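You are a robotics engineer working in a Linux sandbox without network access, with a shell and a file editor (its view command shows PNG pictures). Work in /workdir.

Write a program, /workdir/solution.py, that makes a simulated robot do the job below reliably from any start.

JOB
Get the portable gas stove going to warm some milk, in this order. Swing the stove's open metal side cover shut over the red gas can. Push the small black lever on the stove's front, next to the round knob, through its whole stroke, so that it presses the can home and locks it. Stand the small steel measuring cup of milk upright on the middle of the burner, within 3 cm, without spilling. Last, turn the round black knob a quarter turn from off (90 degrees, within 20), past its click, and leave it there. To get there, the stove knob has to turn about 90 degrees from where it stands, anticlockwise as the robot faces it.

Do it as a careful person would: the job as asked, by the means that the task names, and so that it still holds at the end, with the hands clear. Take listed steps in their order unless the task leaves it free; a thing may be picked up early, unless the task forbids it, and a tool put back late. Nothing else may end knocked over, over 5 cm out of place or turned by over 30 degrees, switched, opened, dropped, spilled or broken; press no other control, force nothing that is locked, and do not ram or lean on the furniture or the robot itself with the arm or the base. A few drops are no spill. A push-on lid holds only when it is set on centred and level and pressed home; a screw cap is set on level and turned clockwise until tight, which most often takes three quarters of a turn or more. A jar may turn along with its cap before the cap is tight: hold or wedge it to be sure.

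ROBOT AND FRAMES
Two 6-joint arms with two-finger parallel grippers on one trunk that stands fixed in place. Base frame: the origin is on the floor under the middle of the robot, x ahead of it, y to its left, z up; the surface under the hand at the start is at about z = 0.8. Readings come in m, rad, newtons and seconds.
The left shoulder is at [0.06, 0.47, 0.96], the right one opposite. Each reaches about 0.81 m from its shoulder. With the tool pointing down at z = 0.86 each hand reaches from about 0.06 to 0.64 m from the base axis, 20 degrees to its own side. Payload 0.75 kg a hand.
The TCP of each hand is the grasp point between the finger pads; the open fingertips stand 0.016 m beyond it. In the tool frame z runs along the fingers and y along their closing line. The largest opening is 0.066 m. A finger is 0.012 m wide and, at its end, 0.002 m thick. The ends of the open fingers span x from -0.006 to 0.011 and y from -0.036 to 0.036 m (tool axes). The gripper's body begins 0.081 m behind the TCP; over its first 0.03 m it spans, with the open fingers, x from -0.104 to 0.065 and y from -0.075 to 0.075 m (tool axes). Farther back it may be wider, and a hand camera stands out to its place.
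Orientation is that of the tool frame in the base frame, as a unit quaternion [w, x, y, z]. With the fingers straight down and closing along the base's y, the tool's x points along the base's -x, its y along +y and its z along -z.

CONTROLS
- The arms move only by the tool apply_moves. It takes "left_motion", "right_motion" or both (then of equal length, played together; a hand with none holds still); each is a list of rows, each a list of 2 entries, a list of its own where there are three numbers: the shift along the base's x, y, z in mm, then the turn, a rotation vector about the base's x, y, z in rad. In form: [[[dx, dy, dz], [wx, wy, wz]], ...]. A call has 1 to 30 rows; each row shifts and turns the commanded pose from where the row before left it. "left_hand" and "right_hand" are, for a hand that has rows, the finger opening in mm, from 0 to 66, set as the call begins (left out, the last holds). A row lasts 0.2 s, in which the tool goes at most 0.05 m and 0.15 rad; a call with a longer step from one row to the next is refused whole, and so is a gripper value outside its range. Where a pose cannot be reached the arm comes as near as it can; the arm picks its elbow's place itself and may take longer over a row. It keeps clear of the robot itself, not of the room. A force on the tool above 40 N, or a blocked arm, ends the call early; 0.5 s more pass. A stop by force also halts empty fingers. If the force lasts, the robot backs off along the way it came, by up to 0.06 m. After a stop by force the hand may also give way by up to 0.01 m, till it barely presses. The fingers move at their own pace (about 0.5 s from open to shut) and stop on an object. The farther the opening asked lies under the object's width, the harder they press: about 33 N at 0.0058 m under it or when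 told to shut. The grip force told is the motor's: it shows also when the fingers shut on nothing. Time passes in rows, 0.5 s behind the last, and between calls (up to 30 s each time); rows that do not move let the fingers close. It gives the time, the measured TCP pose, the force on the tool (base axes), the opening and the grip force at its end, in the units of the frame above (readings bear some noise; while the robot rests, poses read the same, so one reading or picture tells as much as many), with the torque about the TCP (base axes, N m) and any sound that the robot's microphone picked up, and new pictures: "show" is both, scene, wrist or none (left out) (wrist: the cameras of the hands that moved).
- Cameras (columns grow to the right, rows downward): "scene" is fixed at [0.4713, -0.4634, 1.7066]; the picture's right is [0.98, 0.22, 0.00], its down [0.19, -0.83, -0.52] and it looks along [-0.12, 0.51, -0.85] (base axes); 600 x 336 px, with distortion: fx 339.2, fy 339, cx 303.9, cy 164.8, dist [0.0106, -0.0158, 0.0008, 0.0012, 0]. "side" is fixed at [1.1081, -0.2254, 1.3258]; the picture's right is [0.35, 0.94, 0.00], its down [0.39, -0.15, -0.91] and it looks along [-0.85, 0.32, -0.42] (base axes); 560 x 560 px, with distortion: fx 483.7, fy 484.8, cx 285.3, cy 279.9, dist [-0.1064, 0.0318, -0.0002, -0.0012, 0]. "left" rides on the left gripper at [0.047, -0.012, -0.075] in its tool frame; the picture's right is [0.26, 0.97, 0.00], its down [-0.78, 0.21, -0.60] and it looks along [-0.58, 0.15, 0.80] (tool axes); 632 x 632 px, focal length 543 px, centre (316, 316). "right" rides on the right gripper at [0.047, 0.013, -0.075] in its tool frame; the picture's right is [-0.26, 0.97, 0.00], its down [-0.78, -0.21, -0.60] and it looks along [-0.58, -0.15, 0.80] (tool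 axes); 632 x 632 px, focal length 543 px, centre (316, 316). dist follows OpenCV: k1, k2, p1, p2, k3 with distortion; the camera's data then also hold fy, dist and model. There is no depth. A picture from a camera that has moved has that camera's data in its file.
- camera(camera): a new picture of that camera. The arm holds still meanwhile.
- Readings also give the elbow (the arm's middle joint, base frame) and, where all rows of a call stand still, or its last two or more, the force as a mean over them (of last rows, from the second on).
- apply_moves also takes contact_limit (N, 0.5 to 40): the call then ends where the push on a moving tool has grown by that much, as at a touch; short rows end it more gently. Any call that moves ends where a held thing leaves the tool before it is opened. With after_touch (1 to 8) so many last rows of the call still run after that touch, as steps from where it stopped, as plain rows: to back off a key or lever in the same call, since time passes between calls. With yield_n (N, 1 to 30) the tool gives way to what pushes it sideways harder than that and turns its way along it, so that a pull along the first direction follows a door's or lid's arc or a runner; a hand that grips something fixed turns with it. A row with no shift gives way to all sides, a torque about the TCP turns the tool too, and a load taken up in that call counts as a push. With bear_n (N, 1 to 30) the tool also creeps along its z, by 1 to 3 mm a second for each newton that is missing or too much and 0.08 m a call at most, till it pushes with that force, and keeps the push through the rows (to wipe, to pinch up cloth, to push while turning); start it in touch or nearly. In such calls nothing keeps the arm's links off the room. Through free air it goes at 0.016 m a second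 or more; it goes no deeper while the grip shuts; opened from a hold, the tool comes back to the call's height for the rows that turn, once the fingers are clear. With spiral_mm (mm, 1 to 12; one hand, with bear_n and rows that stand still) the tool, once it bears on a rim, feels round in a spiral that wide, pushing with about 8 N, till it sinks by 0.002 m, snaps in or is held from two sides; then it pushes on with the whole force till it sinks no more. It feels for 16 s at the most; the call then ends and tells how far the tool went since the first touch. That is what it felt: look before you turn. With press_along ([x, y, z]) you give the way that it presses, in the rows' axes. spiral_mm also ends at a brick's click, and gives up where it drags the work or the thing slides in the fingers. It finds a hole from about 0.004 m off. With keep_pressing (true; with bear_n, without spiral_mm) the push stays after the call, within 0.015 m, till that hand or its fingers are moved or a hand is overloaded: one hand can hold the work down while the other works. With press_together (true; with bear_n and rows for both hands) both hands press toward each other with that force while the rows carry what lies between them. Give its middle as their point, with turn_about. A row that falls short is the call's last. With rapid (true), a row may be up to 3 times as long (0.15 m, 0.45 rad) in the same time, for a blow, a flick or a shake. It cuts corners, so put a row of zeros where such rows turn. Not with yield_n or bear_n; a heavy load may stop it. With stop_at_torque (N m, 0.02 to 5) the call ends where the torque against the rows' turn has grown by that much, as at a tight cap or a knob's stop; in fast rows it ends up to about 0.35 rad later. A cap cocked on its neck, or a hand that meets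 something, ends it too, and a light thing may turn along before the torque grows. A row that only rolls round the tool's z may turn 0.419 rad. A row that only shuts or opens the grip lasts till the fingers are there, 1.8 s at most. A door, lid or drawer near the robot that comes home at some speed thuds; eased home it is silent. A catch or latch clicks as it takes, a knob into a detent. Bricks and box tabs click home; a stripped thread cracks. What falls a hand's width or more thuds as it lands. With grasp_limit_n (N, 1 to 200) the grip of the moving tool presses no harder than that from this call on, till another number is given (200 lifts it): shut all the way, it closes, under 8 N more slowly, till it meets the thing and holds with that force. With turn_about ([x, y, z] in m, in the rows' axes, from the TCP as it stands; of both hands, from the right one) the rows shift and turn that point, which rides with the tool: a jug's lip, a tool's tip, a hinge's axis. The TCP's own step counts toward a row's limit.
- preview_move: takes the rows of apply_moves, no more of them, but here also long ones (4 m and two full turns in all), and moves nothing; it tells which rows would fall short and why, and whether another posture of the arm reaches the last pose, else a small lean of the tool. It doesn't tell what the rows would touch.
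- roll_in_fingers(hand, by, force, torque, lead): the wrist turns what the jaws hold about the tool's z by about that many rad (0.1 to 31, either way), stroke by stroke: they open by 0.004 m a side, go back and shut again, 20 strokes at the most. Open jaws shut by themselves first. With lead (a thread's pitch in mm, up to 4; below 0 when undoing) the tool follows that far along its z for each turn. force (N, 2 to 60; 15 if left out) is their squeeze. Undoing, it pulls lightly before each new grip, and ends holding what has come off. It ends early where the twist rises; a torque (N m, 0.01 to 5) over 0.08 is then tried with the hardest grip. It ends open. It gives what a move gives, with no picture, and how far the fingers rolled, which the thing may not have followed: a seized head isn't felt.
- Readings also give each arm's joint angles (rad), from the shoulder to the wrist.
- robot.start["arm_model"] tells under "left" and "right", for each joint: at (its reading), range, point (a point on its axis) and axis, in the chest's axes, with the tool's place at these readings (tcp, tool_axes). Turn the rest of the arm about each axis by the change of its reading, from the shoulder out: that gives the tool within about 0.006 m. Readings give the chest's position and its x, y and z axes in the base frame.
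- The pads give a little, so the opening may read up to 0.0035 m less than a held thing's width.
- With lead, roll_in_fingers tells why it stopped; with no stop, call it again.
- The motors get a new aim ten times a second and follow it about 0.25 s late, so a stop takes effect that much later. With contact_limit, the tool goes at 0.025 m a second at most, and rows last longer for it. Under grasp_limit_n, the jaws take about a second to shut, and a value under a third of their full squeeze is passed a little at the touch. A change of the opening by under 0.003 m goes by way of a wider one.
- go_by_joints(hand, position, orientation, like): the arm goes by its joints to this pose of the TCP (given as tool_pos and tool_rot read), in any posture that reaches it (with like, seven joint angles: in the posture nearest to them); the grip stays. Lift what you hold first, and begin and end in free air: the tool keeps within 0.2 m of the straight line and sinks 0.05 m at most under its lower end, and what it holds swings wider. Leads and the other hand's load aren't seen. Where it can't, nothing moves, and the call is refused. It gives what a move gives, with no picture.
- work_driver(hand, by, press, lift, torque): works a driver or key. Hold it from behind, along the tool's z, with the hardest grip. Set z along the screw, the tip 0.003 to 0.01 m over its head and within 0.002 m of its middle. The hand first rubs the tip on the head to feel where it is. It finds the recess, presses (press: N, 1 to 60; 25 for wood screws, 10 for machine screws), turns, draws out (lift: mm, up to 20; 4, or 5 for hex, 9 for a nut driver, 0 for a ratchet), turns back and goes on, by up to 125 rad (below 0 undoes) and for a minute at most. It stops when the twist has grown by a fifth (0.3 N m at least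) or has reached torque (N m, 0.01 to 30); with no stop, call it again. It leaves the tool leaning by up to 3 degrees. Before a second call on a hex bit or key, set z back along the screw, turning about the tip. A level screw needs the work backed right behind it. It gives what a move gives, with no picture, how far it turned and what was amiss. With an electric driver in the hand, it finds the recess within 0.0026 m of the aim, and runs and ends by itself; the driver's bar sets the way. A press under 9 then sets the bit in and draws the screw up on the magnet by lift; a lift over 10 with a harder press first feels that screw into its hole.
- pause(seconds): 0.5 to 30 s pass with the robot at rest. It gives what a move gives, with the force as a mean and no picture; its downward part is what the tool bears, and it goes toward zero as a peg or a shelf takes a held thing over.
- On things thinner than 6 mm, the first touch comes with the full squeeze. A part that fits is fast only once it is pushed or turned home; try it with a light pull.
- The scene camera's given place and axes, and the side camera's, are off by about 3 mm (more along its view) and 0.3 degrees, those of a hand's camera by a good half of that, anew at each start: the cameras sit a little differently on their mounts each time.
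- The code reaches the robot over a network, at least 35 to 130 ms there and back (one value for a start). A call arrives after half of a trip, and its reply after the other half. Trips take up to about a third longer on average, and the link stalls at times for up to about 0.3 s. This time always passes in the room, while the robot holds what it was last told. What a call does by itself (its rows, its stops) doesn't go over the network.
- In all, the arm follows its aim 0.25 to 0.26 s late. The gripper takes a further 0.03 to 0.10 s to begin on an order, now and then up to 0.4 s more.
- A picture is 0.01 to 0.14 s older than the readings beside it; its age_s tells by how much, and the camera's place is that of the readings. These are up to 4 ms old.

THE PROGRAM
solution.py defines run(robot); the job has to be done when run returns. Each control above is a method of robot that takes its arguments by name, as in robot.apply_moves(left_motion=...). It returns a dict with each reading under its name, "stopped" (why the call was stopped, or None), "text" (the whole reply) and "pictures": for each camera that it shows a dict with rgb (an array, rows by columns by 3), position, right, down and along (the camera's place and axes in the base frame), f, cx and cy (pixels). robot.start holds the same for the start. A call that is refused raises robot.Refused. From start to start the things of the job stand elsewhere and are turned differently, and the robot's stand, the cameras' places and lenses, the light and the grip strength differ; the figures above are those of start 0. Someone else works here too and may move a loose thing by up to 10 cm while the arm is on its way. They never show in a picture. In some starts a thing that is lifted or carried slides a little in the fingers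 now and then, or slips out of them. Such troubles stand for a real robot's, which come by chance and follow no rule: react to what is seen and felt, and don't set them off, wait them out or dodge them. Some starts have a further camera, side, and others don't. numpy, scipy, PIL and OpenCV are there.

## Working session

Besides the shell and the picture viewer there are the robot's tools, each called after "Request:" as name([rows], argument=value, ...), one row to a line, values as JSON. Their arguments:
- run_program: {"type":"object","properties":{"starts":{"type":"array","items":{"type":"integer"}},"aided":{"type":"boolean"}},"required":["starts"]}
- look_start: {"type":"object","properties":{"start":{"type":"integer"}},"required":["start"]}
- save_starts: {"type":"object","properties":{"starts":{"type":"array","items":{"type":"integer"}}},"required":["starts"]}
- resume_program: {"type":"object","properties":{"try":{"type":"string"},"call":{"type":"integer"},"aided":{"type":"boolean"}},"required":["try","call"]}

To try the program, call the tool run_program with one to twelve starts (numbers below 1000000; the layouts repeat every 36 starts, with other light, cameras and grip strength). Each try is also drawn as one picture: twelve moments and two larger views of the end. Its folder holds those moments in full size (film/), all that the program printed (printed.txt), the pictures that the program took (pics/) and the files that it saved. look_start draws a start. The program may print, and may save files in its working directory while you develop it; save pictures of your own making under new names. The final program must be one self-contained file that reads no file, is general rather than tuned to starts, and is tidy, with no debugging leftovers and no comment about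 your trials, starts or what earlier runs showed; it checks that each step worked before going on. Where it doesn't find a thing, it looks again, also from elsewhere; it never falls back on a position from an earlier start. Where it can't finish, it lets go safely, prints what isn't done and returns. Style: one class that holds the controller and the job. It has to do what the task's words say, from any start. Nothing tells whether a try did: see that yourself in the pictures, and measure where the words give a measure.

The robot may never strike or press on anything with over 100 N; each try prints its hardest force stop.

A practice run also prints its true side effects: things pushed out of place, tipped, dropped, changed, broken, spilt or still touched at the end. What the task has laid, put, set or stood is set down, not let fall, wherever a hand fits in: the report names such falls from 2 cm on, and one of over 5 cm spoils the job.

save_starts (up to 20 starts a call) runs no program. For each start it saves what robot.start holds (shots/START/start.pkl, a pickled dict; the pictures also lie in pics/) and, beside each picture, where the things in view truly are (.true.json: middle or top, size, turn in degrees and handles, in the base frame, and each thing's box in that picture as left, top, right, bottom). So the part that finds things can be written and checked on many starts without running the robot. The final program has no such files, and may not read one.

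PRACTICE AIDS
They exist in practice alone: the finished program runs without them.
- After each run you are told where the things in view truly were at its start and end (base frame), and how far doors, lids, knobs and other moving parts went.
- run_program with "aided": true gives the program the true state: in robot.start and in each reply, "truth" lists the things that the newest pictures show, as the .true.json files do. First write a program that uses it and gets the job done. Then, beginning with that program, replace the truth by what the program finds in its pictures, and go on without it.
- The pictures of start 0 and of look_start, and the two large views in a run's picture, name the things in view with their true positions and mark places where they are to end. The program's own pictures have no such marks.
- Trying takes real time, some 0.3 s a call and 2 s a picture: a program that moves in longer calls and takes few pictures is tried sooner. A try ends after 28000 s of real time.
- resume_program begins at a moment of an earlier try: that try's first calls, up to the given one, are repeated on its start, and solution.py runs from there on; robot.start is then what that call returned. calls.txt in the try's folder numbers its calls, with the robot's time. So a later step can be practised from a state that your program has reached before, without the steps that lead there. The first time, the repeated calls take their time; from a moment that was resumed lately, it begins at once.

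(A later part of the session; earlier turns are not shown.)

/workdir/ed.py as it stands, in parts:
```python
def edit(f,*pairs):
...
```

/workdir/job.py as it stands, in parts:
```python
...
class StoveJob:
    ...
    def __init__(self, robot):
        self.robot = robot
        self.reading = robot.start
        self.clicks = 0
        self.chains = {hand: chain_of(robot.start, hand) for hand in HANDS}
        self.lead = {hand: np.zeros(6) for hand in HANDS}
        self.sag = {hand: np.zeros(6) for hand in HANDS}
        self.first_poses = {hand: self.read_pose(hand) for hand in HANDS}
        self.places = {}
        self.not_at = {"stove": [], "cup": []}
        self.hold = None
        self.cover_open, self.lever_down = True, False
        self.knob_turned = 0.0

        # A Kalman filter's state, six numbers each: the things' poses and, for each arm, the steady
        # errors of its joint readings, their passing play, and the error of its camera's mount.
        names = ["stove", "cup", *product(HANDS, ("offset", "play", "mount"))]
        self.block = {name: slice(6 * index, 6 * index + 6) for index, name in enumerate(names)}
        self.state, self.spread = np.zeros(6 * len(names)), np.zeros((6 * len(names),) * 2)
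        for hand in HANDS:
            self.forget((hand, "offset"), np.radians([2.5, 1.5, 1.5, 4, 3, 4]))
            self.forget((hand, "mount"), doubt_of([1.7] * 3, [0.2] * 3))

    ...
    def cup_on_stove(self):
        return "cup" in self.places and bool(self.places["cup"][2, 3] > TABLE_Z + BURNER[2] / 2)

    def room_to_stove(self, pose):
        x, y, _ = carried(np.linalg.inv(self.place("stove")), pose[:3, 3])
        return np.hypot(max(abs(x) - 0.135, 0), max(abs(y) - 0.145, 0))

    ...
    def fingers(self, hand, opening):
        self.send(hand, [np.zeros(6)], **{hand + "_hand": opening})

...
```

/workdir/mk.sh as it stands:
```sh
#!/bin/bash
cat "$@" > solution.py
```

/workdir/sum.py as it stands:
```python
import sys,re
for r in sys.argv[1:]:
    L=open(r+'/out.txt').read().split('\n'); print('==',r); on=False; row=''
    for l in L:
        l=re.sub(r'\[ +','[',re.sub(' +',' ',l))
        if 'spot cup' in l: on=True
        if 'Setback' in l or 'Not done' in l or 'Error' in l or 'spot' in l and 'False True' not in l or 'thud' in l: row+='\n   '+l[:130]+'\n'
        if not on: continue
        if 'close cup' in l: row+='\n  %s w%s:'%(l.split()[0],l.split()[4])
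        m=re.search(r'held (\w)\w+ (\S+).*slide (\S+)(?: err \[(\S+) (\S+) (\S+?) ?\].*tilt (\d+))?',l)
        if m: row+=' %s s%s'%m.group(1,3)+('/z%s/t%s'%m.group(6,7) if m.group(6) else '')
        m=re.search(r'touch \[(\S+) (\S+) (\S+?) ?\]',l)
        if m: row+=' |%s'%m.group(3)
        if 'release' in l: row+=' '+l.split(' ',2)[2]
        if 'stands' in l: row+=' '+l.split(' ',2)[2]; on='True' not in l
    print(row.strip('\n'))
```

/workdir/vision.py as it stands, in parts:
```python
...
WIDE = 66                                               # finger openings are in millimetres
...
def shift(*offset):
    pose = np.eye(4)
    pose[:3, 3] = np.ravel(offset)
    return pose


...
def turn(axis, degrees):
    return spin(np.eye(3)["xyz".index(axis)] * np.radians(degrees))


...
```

```bash
cd /workdir && sed -n 290,540p job.py; cat dev.py inject.py
```

```text
        yes, no = (evidence(view, self.edges_of("stove", **{feature: value}), camera) for value in (True, False))
        return yes > no

    def shut_cover(self):
        """Push the cover over from behind with shut fingers; it drops into its catch."""
        self.cover_open = self.seems(*self.look_from("stove", "left", STOVE_OVERVIEW), "cover_open")
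        if not self.cover_open:
            return
        above, behind, past = (leaning(spot, -30, 20) for spot in ((-50, 30, 220), (-50, 30, 160), (-50, -90, 160)))
        self.look_from("stove", "left", shift(-0.06, 0, 0) @ above)
        self.fingers("left", 0)
        for pose, pace in ((above, 0.03), (behind, 0.02), (past, 0.012), (shift(0, 0, 0.05) @ past, 0.03)):
            self.move("left", self.place("stove") @ pose, pace)
        self.fingers("left", WIDE)
        self.cover_open = False
        self.cover_open = self.seems(*self.look_from("stove", "left", STOVE_OVERVIEW), "cover_open")
        if self.cover_open:
            raise RuntimeError("the cover is still open")

    def lock_can(self):
        """Pinch the lever and push it down till it clicks or stands at the end of its stroke."""
        self.lever_down = self.seems(*self.look_from("stove", "left", FRONT_VIEW), "lever_down")
        if self.lever_down:
            return
        grip = leaning((-122, -33.8, 59), lean=25)
        self.look_from("stove", "left", grip @ shift(0, 0, -0.06))
        self.fingers("left", 34)
        self.move("left", self.place("stove") @ grip @ shift(0, 0, -0.025), pace=0.015, within=0.003)
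        self.move("left", self.place("stove") @ grip, pace=0.008, within=0.0015)
        self.loosen("stove", NUDGE)
        self.close_on("left", "lever")
        top, clicks = self.tool("left"), self.clicks
        self.follow("left", line_between(top, shift(0, 0, -LEVER_STROKE - 3 * MM) @ top, 0.004), touching=True)
        for beyond in np.array([7, 10, 13, 16]) * MM:
            before = self.tool("left")
            self.follow("left", [shift(0, 0, -LEVER_STROKE - beyond) @ top], touching=True)
            if self.clicks > clicks and before[2, 3] - self.tool("left")[2, 3] < 1.2 * MM:
                break
        self.ease_off("left")
        self.fingers("left", 32)
        self.move("left", self.place("stove") @ grip @ shift(0, 0, -0.06), pace=0.015)
        self.fingers("left", WIDE)
        self.lever_down = True
        self.lever_down = self.seems(*self.look_from("stove", "left", FRONT_VIEW), "lever_down")
        if not self.lever_down:
            raise RuntimeError("the lever has not stayed down")

    # ------------------------------------------------------------ cup

    def clears_stove(self, cup, margin):
        bowl, handle = self.room_to_stove(cup) - RIM_RADIUS, self.room_to_stove(cup @ shift(HANDLE_LENGTH, 0, 0))
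        return min(bowl, handle) > margin

    def grip_for(self, hand, cup, goal, leans):
        """A pinch on the cup's wall, in the cup's frame, with which the hand reaches both poses, or None.

        The wall holds the cup level, where the thin handle lets it swing.
        """
        ahead = sum(-carried(np.linalg.inv(pose), self.chains[hand]["point"][1]) for pose in (cup, goal))
        straight = np.degrees(np.arctan2(ahead[1], ahead[0]))
        for yaw, side, lean in product(straight + np.array([0, -25, 25]), np.copysign(1, straight) * np.array([1, -1]), leans):
            off_handle = abs(wrapped(yaw + 90 * side)) > 40
            off_stove = (self.cup_on_stove() or self.room_to_stove(cup @ turn("z", yaw) @ shift(0, 0.07 * side, 0)) > 0)
            grip = turn("z", yaw) @ leaning((0, 37.3 * side, 41.5), 0, lean) @ shift(0, 0, -5 * MM)
            poses = (shift(0, 0, rise) @ pose @ grip for pose in (cup, goal) for rise in (0, 0.05))
            if off_handle and off_stove and all(self.reaches(hand, pose) for pose in poses):
                return grip
        return None

    def on_burner(self):
        """The pose in which the cup, turned as it is, would stand on the burner."""
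        x, y, z = carried(self.place("stove"), BURNER)
        return standing(x, y, yaw_of(self.place("cup")), z)

    def plan_carry(self):
        """The hand, its grip and the cup's goal: the burner, else a spot from where the left hand can go on."""
        cup, burner = self.place("cup"), self.on_burner()
        for leans in ((0, 10, 20), (0, 20, 30, 40)):
            grip = self.grip_for("left", cup, burner, leans)
            if grip is not None:
                return "left", grip, burner
            for x, y in product((0.41, 0.38), (0, -0.04, -0.08)):
                between = standing(x, y, yaw_of(cup))
                if self.clears_stove(between, 0.05) and self.grip_for("left", between, burner, leans) is not None:
                    grip = self.grip_for("right", cup, between, leans)
                    if grip is not None:
                        return "right", grip, between
        raise RuntimeError("the cup is out of reach")

    def approach_cup(self):
        """Come down over the cup, looking twice; plan afresh whenever it stands otherwise than planned."""
        for _ in range(6):
            planned, (hand, grip, goal) = self.place("cup"), self.plan_carry()
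            self.make_way_for(hand)
            for rise, back in ((0.11, 0.08), (0.05, 0.035)):
                self.travel(hand, self.place("cup") @ shift(*-grip[:2, 3], rise) @ grip @ shift(back, 0, 0))
                self.look("cup", hand)
                if gap(planned, self.place("cup")) > 0.012:
                    break
            else:
                return hand, grip, self.on_burner() if hand == "left" else goal
        raise RuntimeError("the cup does not stay in its place")

    def pick_cup(self, hand, grip):
        self.fingers(hand, 24)
        self.move(hand, self.place("cup") @ shift(0, 0, 0.035) @ grip, pace=0.015, within=0.002)
        self.move(hand, self.place("cup") @ grip, pace=0.008, within=0.0015)
        origin = self.place("cup")
        self.loosen("cup", NUDGE)
        self.close_on(hand, "cup")
        view = self.snap(hand, FREE_WHEN_HOLDING)
        cup = settled_in_fingers(view, self.mount(hand, view), np.linalg.inv(self.tool(hand)) @ origin)
        self.hold = Hold(hand, np.linalg.inv(cup), origin, slide_in_fingers(view, self.mount(hand, view), cup))

    def slide_of_cup(self):
        """How far the held cup has slid toward the fingertips since the grasp."""
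        hand, grip, _, before = self.hold
        view = self.snap(hand, FREE_WHEN_HOLDING)
        if not self.grips(hand, "cup"):
            raise RuntimeError("the cup has slipped out of the fingers")
        return max(slide_in_fingers(view, self.mount(hand, view), np.linalg.inv(grip)) - before, 0)

    def carry_cup(self, goal):
        """Carry the held cup upright and lower it at the goal; if it slides over the table, lower it there."""
        hand, grip = self.hold[:2]
        start = self.tool(hand) @ np.linalg.inv(grip)
        way = [standing(*pose[:2, 3], yaw_of(pose)) for pose in (start, *line_between(start, goal, 0.005))]
        free = list(takewhile(partial(self.clears_stove, margin=0.02), way))
        corners = [(spot, OVER_TABLE) for spot in free[:1] + free[-1:]]
        if len(free) < len(way):
            corners += [(spot, OVER_STOVE) for spot in ((free or way[:1])[-1], way[-1])]
        slide = 0
        for spot, height in corners:
            self.move(hand, shift(0, 0, height + slide) @ spot @ grip, pace=0.015, within=0.006)
            slide = self.slide_of_cup()
            if slide > 9 * MM and self.clears_stove(spot, 0.02):
                goal = spot
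                break
        self.lower(hand, shift(0, 0, np.clip(slide - 3 * MM, 0, 13 * MM)) @ goal @ grip)

    def lower(self, hand, goal):
        """Come down slowly to a pose, pressing only lightly where the load arrives sooner."""
        self.move(hand, shift(0, 0, 0.018) @ goal, pace=0.008, within=0.002)
        for beyond in np.array([0, 3, 6, 9]) * MM:
            self.follow(hand, line_between(self.tool(hand), shift(0, 0, -beyond) @ goal, 0.003), touching=True)
            if self.tool(hand)[2, 3] < goal[2, 3] + 2.5 * MM:
                break
        self.ease_off(hand)

    def release_cup(self):
        (hand, grip), self.hold = self.hold[:2], None
        cup = self.tool(hand) @ np.linalg.inv(grip)
        on_stove = self.room_to_stove(cup) == 0
        self.places["cup"] = standing(*cup[:2, 3], yaw_of(cup), TABLE_Z + BURNER[2] * on_stove)
        self.forget("cup", doubt_of([8, 8, 4], [5, 5, 8]) if on_stove else doubt_of([8, 8, 1], [0.1, 0.1, 8]))
        self.fingers(hand, 24)
        self.move(hand, shift(0, 0, 0.05) @ self.tool(hand), pace=0.012)
        self.fingers(hand, WIDE)

    def stand_cup(self):
        """Bring the cup to the burner, handing it over by way of the table where need be."""
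        for _ in range(7):
            if self.cup_on_stove() and self.cup_stands_well():
                return
            hand, grip, goal = self.approach_cup()
            self.pick_cup(hand, grip)
            self.carry_cup(goal)
            self.release_cup()
        raise RuntimeError("the cup does not stand on the middle of the burner")

    def cup_stands_well(self):
        view, _ = self.look_from("stove", "left", BURNER_VIEW)
        if not holds_milk(*self.look("cup", "left", view)):
            raise RuntimeError("the cup has lost its milk")
        cup = np.linalg.inv(self.place("stove") @ shift(BURNER)) @ self.place("cup")
        return np.linalg.norm(cup[:2, 3]) < 0.014 and tilt_of(cup) < 6

    # ------------------------------------------------------------ knob

    def turn_knob(self):
        """Turn the knob in short strokes till its pointer stands at a quarter turn."""
        grip = about(KNOB_FACE, turn("x", 26)) @ leaning((-130, -101, 42), lean=35)
        for _ in range(6):
            self.read_knob([grip @ shift(0, 0, -0.055), FRONT_VIEW])
            missing = 90 - self.knob_turned
            if abs(missing) < 9:
                return
            self.knob_stroke(grip, max(-10, missing / np.ceil(abs(missing) / 36)))
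        raise RuntimeError("the knob does not stay at a quarter turn")

    def read_knob(self, poses):
        """Check the angle that the hand felt against the pointer; where they differ, a second view decides."""
        angles = [self.knob_turned]
        for pose in poses:
            angle = pointer_angle(*self.look_from("stove", "left", pose))
            if angle is not None:
                angles.append(angle)
                if abs(angle - self.knob_turned) < 8:
                    break
        self.knob_turned = np.median(angles) if len(angles) > 2 else angles[-1]

    def knob_stroke(self, grip, degrees):
        self.fingers("left", 58)
        self.move("left", self.place("stove") @ grip @ shift(0, 0, -0.03), pace=0.015, within=0.003)
        self.move("left", self.place("stove") @ grip, pace=0.008, within=0.0015)
        self.loosen("stove", NUDGE)
        self.close_on("left", "knob")
        stove, start = self.place("stove"), self.tool("left")
        axis, middle = -stove[:3, 0], carried(stove, KNOB_FACE)
        self.follow("left", [about(middle, spin(axis * angle)) @ start
                             for angle in np.radians(np.linspace(0, degrees, 11)[1:])], touching=True)
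        self.knob_turned += np.degrees(step_between(start, self.tool("left"))[3:] @ axis)
        self.ease_off("left")
        self.fingers("left", 58)
        self.move("left", self.tool("left") @ shift(0, 0, -0.055), pace=0.015)
        self.fingers("left", WIDE)

    # ------------------------------------------------------------ the whole

    def persist(self, step):
        for _ in range(5):
            try:
                step()
                return True
            except (RuntimeError, self.robot.Refused) as trouble:
                print("Setback:", trouble)
                self.let_go()
        return False

    def run(self):
        steps = {"shut the cover": self.shut_cover, "lock the gas can": self.lock_can,
                 "stand the cup on the burner": self.stand_cup, "turn the knob": self.turn_knob}
        undone = list(steps)
        while undone and self.persist(steps[undone[0]]):
            undone.pop(0)
        for hand in HANDS:
            with suppress(RuntimeError):
                self.park(hand)
        print("Not done: " + ", ".join(undone) if undone else "Done: the stove is on, with the cup on its burner.")


def run(robot):
    StoveJob(robot).run()


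# ---- dev tail
import sys, pickle, time as _t
np.set_printoptions(precision=4,suppress=True,linewidth=200)
def _fmt(s): return '%s %s'%((s[:3]*1000).round(1),np.degrees(s[3:]).round(1))
class Rec:
    def __init__(s,r): s.r=r; s.start=r.start; s.Refused=r.Refused; s.n=0; s.T={}; s.note(r.start); s.q5=9
    def note(s,o):
        for t in o.get('truth',[]): s.T[t['name']]=t
    def camera(s,**k):
        o=s.r.camera(**k); s.n+=1; s.note(o); return o
    def apply_moves(s,**k):
        o=s.r.apply_moves(**k); s.n+=1; s.note(o)
        h='left' if 'left_motion' in k else 'right'
        open('moves.txt','a').write('%d %s rows %d sum %s pos %s q %s f %s w %s\n'%(s.n,h,len(k[h+'_motion']),np.sum(k[h+'_motion'],0).ravel().round(3),o[h+'_tool_pos'],o[h+'_joint angles'],o[h+'_ft_force'],o[h+'_gripper_width']))
        s.q5=min(s.q5,o['left_joint angles'][5],o['right_joint angles'][5])
        ex=[l for l in o['text'].split('\n') if l and not l.startswith(('time','left_','right_','chest','left joints allow','right joints allow'))]
        if ex or o['stopped']: print(s.n,'   !!',o['time'],o['stopped'],ex)
        return o
class DevJob(StoveJob):
    V=[]
    def truth(s,thing):
        T=s.robot.T
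        if thing=='stove' and 'portable gas stove' in T:
            t=T['portable gas stove']; return standing(*t['centre'][:2],t['yaw']+90)
        if thing=='cup' and 'measuring cup' in T:
            t=T['measuring cup'];h=t['handles'][0]; return standing(h[0],h[1],t['yaw'],h[2]-.05)@shift(-.0925,0,0)
    def p(s,*a): print(s.robot.n,'t%.0f'%s.reading['time'],*a); sys.stdout.flush()
    def keep(s,view,**k):
        s.V.append(dict(n=s.robot.n,pic={a:view[a] for a in('position','right','down','along','f','cx','cy')},png=cv2.imencode('.png',view['rgb'])[1],T=dict(s.robot.T),build=(s.cover_open,s.lever_down,s.cup_on_stove()),**k))
    def snap(s,hand,outline=FREE_WHEN_OPEN):
        v=super().snap(hand,outline); s.keep(v,hand=hand,held=outline is not FREE_WHEN_OPEN,cam=s.tool(hand)@s.mount(hand,v),tool=s.tool(hand),grip=dict(cup=np.linalg.inv(s.hold.grip) if s.hold else np.linalg.inv(s.tool(hand))@s.place('cup') if outline is not FREE_WHEN_OPEN else None)); return v
    def learn(s,thing,hand,view,fit):
        e=s.camera_at(thing,hand,view); m=np.linalg.inv(s.mount(hand,view)); super().learn(thing,hand,view,fit); X=s.truth(thing)
        s.V[-1].setdefault('fit',{})[thing]=fit.camera
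        s.p('look',thing,hand,'%.2f'%fit.score,'innov',_fmt(step_between(e@m,fit.camera@m)),'at',s.place(thing)[:3,3].round(3),'%.0f'%yaw_of(s.place(thing)),'' if X is None else 'err '+_fmt(step_between(X,s.place(thing))))
    def spot(s,thing,view,xs,ys):
        r=super().spot(thing,view,xs,ys); s.p('spot',thing,view['close'],r,r and s.places[thing][:3,3]); return r
    def move(s,hand,goal,pace=0.03,within=0.01):
        n=s.robot.n
        try: super().move(hand,goal,pace,within)
        finally:
            if s.robot.n-n>3: s.p('  move',hand,s.robot.n-n,within,_fmt(step_between(goal,s.tool(hand))),s.reading[hand+'_ft_force'])
    def follow(s,hand,path,touching=False):
        super().follow(hand,path,touching)
        open('moves.txt','a').write('     err %s lead %s sag %s\n'%(_fmt(step_between(path[-1],s.tool(hand))),(s.lead[hand]*1000).round(),(s.sag[hand]*1000).round()))
        if touching: s.p('  touch',_fmt(step_between(path[-1],s.tool(hand))),s.reading[hand+'_ft_force'],s.width(hand))
    def close_on(s,hand,name):
        try: super().close_on(hand,name)
        finally: s.p('close',name,'%.1f'%s.width(hand),s.reading[hand+'_grasp_force'])
    def seems(s,view,camera,feature):
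        s.p('seems',feature,[round(float(evidence(view,s.edges_of('stove',**{feature:v}),camera))) for v in(True,False)]); return super().seems(view,camera,feature)
    def plan_carry(s):
        r=super().plan_carry(); s.p('plan',r[0],'lean %.0f'%(180-tilt_of(r[1])),r[2][:3,3]); return r
    def slide_of_cup(s):
        r=-1; hand=s.hold.hand
        try: r=super().slide_of_cup(); return r
        finally:
            X=s.truth('cup'); c=s.tool(hand)@np.linalg.inv(s.hold.grip); t=s.robot.T.get('measuring cup',{})
            s.p('held',hand,'%.1f'%s.width(hand),c[:3,3].round(3),'slide %.1f'%(r*1000),'' if X is None else 'err %s true tilt %s foot %s'%(_fmt(step_between(X,c)),t['tilt'],t['foot_top_z'][0]))
    def fingers(s,hand,o):
        w=s.width(hand); super().fingers(hand,o)
        if w<2: s.p('was shut at',w)
    def lower(s,hand,goal):
        super().lower(hand,goal); s.p('release at',(step_between(goal,s.tool(hand))[:3]*1000).round())
    def cup_stands_well(s):
        r=super().cup_stands_well(); c=np.linalg.inv(s.place('stove')@shift(BURNER))@s.place('cup'); s.p('stands',r,(c[:3,3]*1000).round(1),'%.1f'%tilt_of(c)); return r
    def knob_stroke(s,g,d):
        s.p('knob est %.0f'%s.knob_turned,'true',s.robot.T.get('stove knob',{}).get('now')); super().knob_stroke(g,d); s.p('knob rolled to %.0f'%s.knob_turned)
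def run(robot):
    out=sys.stdout; sys.stdout=open('out.txt','w'); j=DevJob(Rec(robot))
    try: j.run()
    except Exception:
        import traceback; traceback.print_exc(file=sys.stdout); print('CRASH',file=out)
    finally:
        j.p('knob',j.knob_turned,'minq5',j.robot.q5,*[np.degrees(j.state[j.block[h,'offset']]).round(1) for h in HANDS]); pickle.dump(j.V,open('views.pkl','wb')); sys.stdout=out

_spot=DevJob.spot
def spot(s,thing,view,xs,ys):
    import zlib
    if not hasattr(s,'rng'):
        s.rng=np.random.default_rng(zlib.crc32(str(s.robot.start['pictures']['scene']['position']).encode())); s.done=set()
    if MODE=='blind' and not view['close']: return False
    r=_spot(s,thing,view,xs,ys)
    if MODE=='off' and r and thing not in s.done:
        s.done.add(thing)
        for _ in range(30):
            a=s.rng.uniform(0,6.28); P=shift(.095*np.cos(a),.095*np.sin(a),0)@s.places[thing]@turn('z',s.rng.uniform(-1,1)*(40 if thing=='cup' else 15))
            if thing=='stove' or s.clears_stove(P,.02) and P[0,3]<.55: break
        s.places[thing]=P; s.p('spot injected',thing,P[:2,3],yaw_of(P))
    return r
DevJob.spot=spot
```

```bash
cd /workdir && ls runs | tail -12; python sum.py runs/017_* | cut -c1-200 | head -120
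```

```text
013_start120
013_start122
013_start129
013_start131
014_start110
014_start120
015_start120
016_start120
017_start133
017_start136
017_start137
017_start141
== runs/017_start133
   1 t0 spot injected stove [0.6481 0.1699] -14.604159925559381

   6 t12 spot stove True True [0.6006 0.2566 0.8 ]

   43 t68 spot injected cup [0.3987 0.0052] -111.3349378399254

   46 t80 spot cup True True [0.4802 -0.0426 0.8 ]

  61 w3.9: r s0.0/z4.8/t4 r s21.5/z34.1/t9 |8.9 |8. |9.5 |12.4 release at [3. 3. 3.]
  89 w3.3: l s0.0/z-2.3/t3 l s0.0/z-3.7/t4 l s0.0/z-3./t3 l s0.0/z-0.8/t3 |4. |4.8 release at [3. 1. 2.] stands True [0.1 1.7 2.7] 0.5
== runs/017_start136
   1 t0 spot injected stove [0.5233 0.3162] -4.704488696773607

   5 t12 spot stove True True [0.5958 0.2525 0.8 ]

   37 t64 spot injected cup [0.4473 -0.0524] -67.0153555033549

   42 t80 spot cup True True [0.4943 0.0342 0.8 ]

  62 w3.4: l s0.0/z0.7/t0 l s0.0/z-0.3/t1 l s0.0/z0.5/t1 l s0.0/z-1.5/t1 |2.5 release at [-1. 0. 2.] stands True [-2. 0.9 2.5] 0.5
== runs/017_start137
   1 t0 spot injected stove [0.4066 0.2502] -5.281561342952523

   6 t13 spot stove True True [0.4775 0.2508 0.8 ]

   38 t62 spot injected cup [0.2915 0.0256] -123.82453979904733

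   41 t75 spot cup True True [0.3146 -0.0593 0.8 ]

  53 w2.7: l s18.5/z27.4/t8 |7.2 |8.4 |10.9 |13.5 release at [2. -3. 6.]
  76 w3.0: l s1.0/z2.5/t3 l s2.0/z3.4/t3 l s2.0/z3.6/t3 l s2.0/z3.2/t2 |2.7 |5.1 release at [-3. 0. 2.] stands True [-3.1 -4. 1.9] 0.8
== runs/017_start141
   1 t0 spot injected stove [0.621 0.2471] -9.695961526222243

   6 t11 spot stove True True [0.5357 0.2821 0.8 ]

   41 t67 spot injected cup [0.541 -0.1602] -99.81641258244497

   46 t83 spot cup True False False

   Setback: the cup is not where it was

   52 t90 spot cup False False False

  72 w3.7: r s0.0/z5.7/t4 r s0.0/z4./t5 |2.1 release at [0. 2. 1.]
  101 w3.8: l s2.5/z6.6/t4 l s1.5/z5.8/t4 l s3.0/z6.2/t4 l s3.0/z4.8/t4 |1.1 release at [0. 1. 1.] stands True [-0.7 4. 2.3] 0.5
```

```bash
cd /workdir && cat ed.py && python - <<'E'
from ed import edit
edit('job.py',
('''        for yaw, side, lean in product(straight + np.array([0, -25, 25]), np.copysign(1, straight) * np.array([1, -1]), leans):
''','''        sides = (1, -1) if straight > 0 else (-1, 1)
        for yaw, side, lean in product((straight, straight - 25, straight + 25), sides, leans):
'''),
('''off_stove = (self.cup_on_stove() or self.room_to_stove(cup @ turn("z", yaw) @ shift(0, 0.07 * side, 0)) > 0)''',
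'''off_stove = self.cup_on_stove() or self.room_to_stove(cup @ turn("z", yaw) @ shift(0, 0.07 * side, 0)) > 0'''),
('''        self.reading = robot.start
''','''        self.setbacks = (RuntimeError, robot.Refused)
        self.reading = robot.start
'''),
('''except (RuntimeError, self.robot.Refused) as trouble''','''except self.setbacks as trouble'''),
('''pace=0.015)
            self.fingers(hand, WIDE)

    # ---''','''pace=0.015)
            with suppress(RuntimeError):
                self.fingers(hand, WIDE)

    # ---'''),
)
s=open('job.py').read().replace('suppress(RuntimeError)','suppress(*self.setbacks)'); open('job.py','w').write(s)
E
./mk.sh vision.py job.py; python -m pyflakes solution.py; awk 'length>120' solution.py; python - <<'E'
import ast,re
s=open('solution.py').read(); t=ast.parse(s)
names=set()
for n in ast.walk(t):
    if isinstance(n,(ast.FunctionDef,ast.ClassDef)): names.add(n.name)
    if isinstance(n,ast.Name) and isinstance(n.ctx,ast.Store): names.add(n.id)
    if isinstance(n,ast.alias): names.add(n.asname or n.name)
print([n for n in names if len(re.findall(r'\b'+n+r'\b',s))<2])
E
```

```text
def edit(f,*pairs):
    s=open(f).read()
    for p in pairs:
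        if len(p)==2:
            assert s.count(p[0])==1,(s.count(p[0]),p[0]); s=s.replace(*p)
        else:
            a=s.index(p[0]);b=s.index(p[1],a); s=s[:a]+p[2]+s[b:]
    open(f,'w').write(s)
['__init__']
python3.13: No module named pyflakes
```

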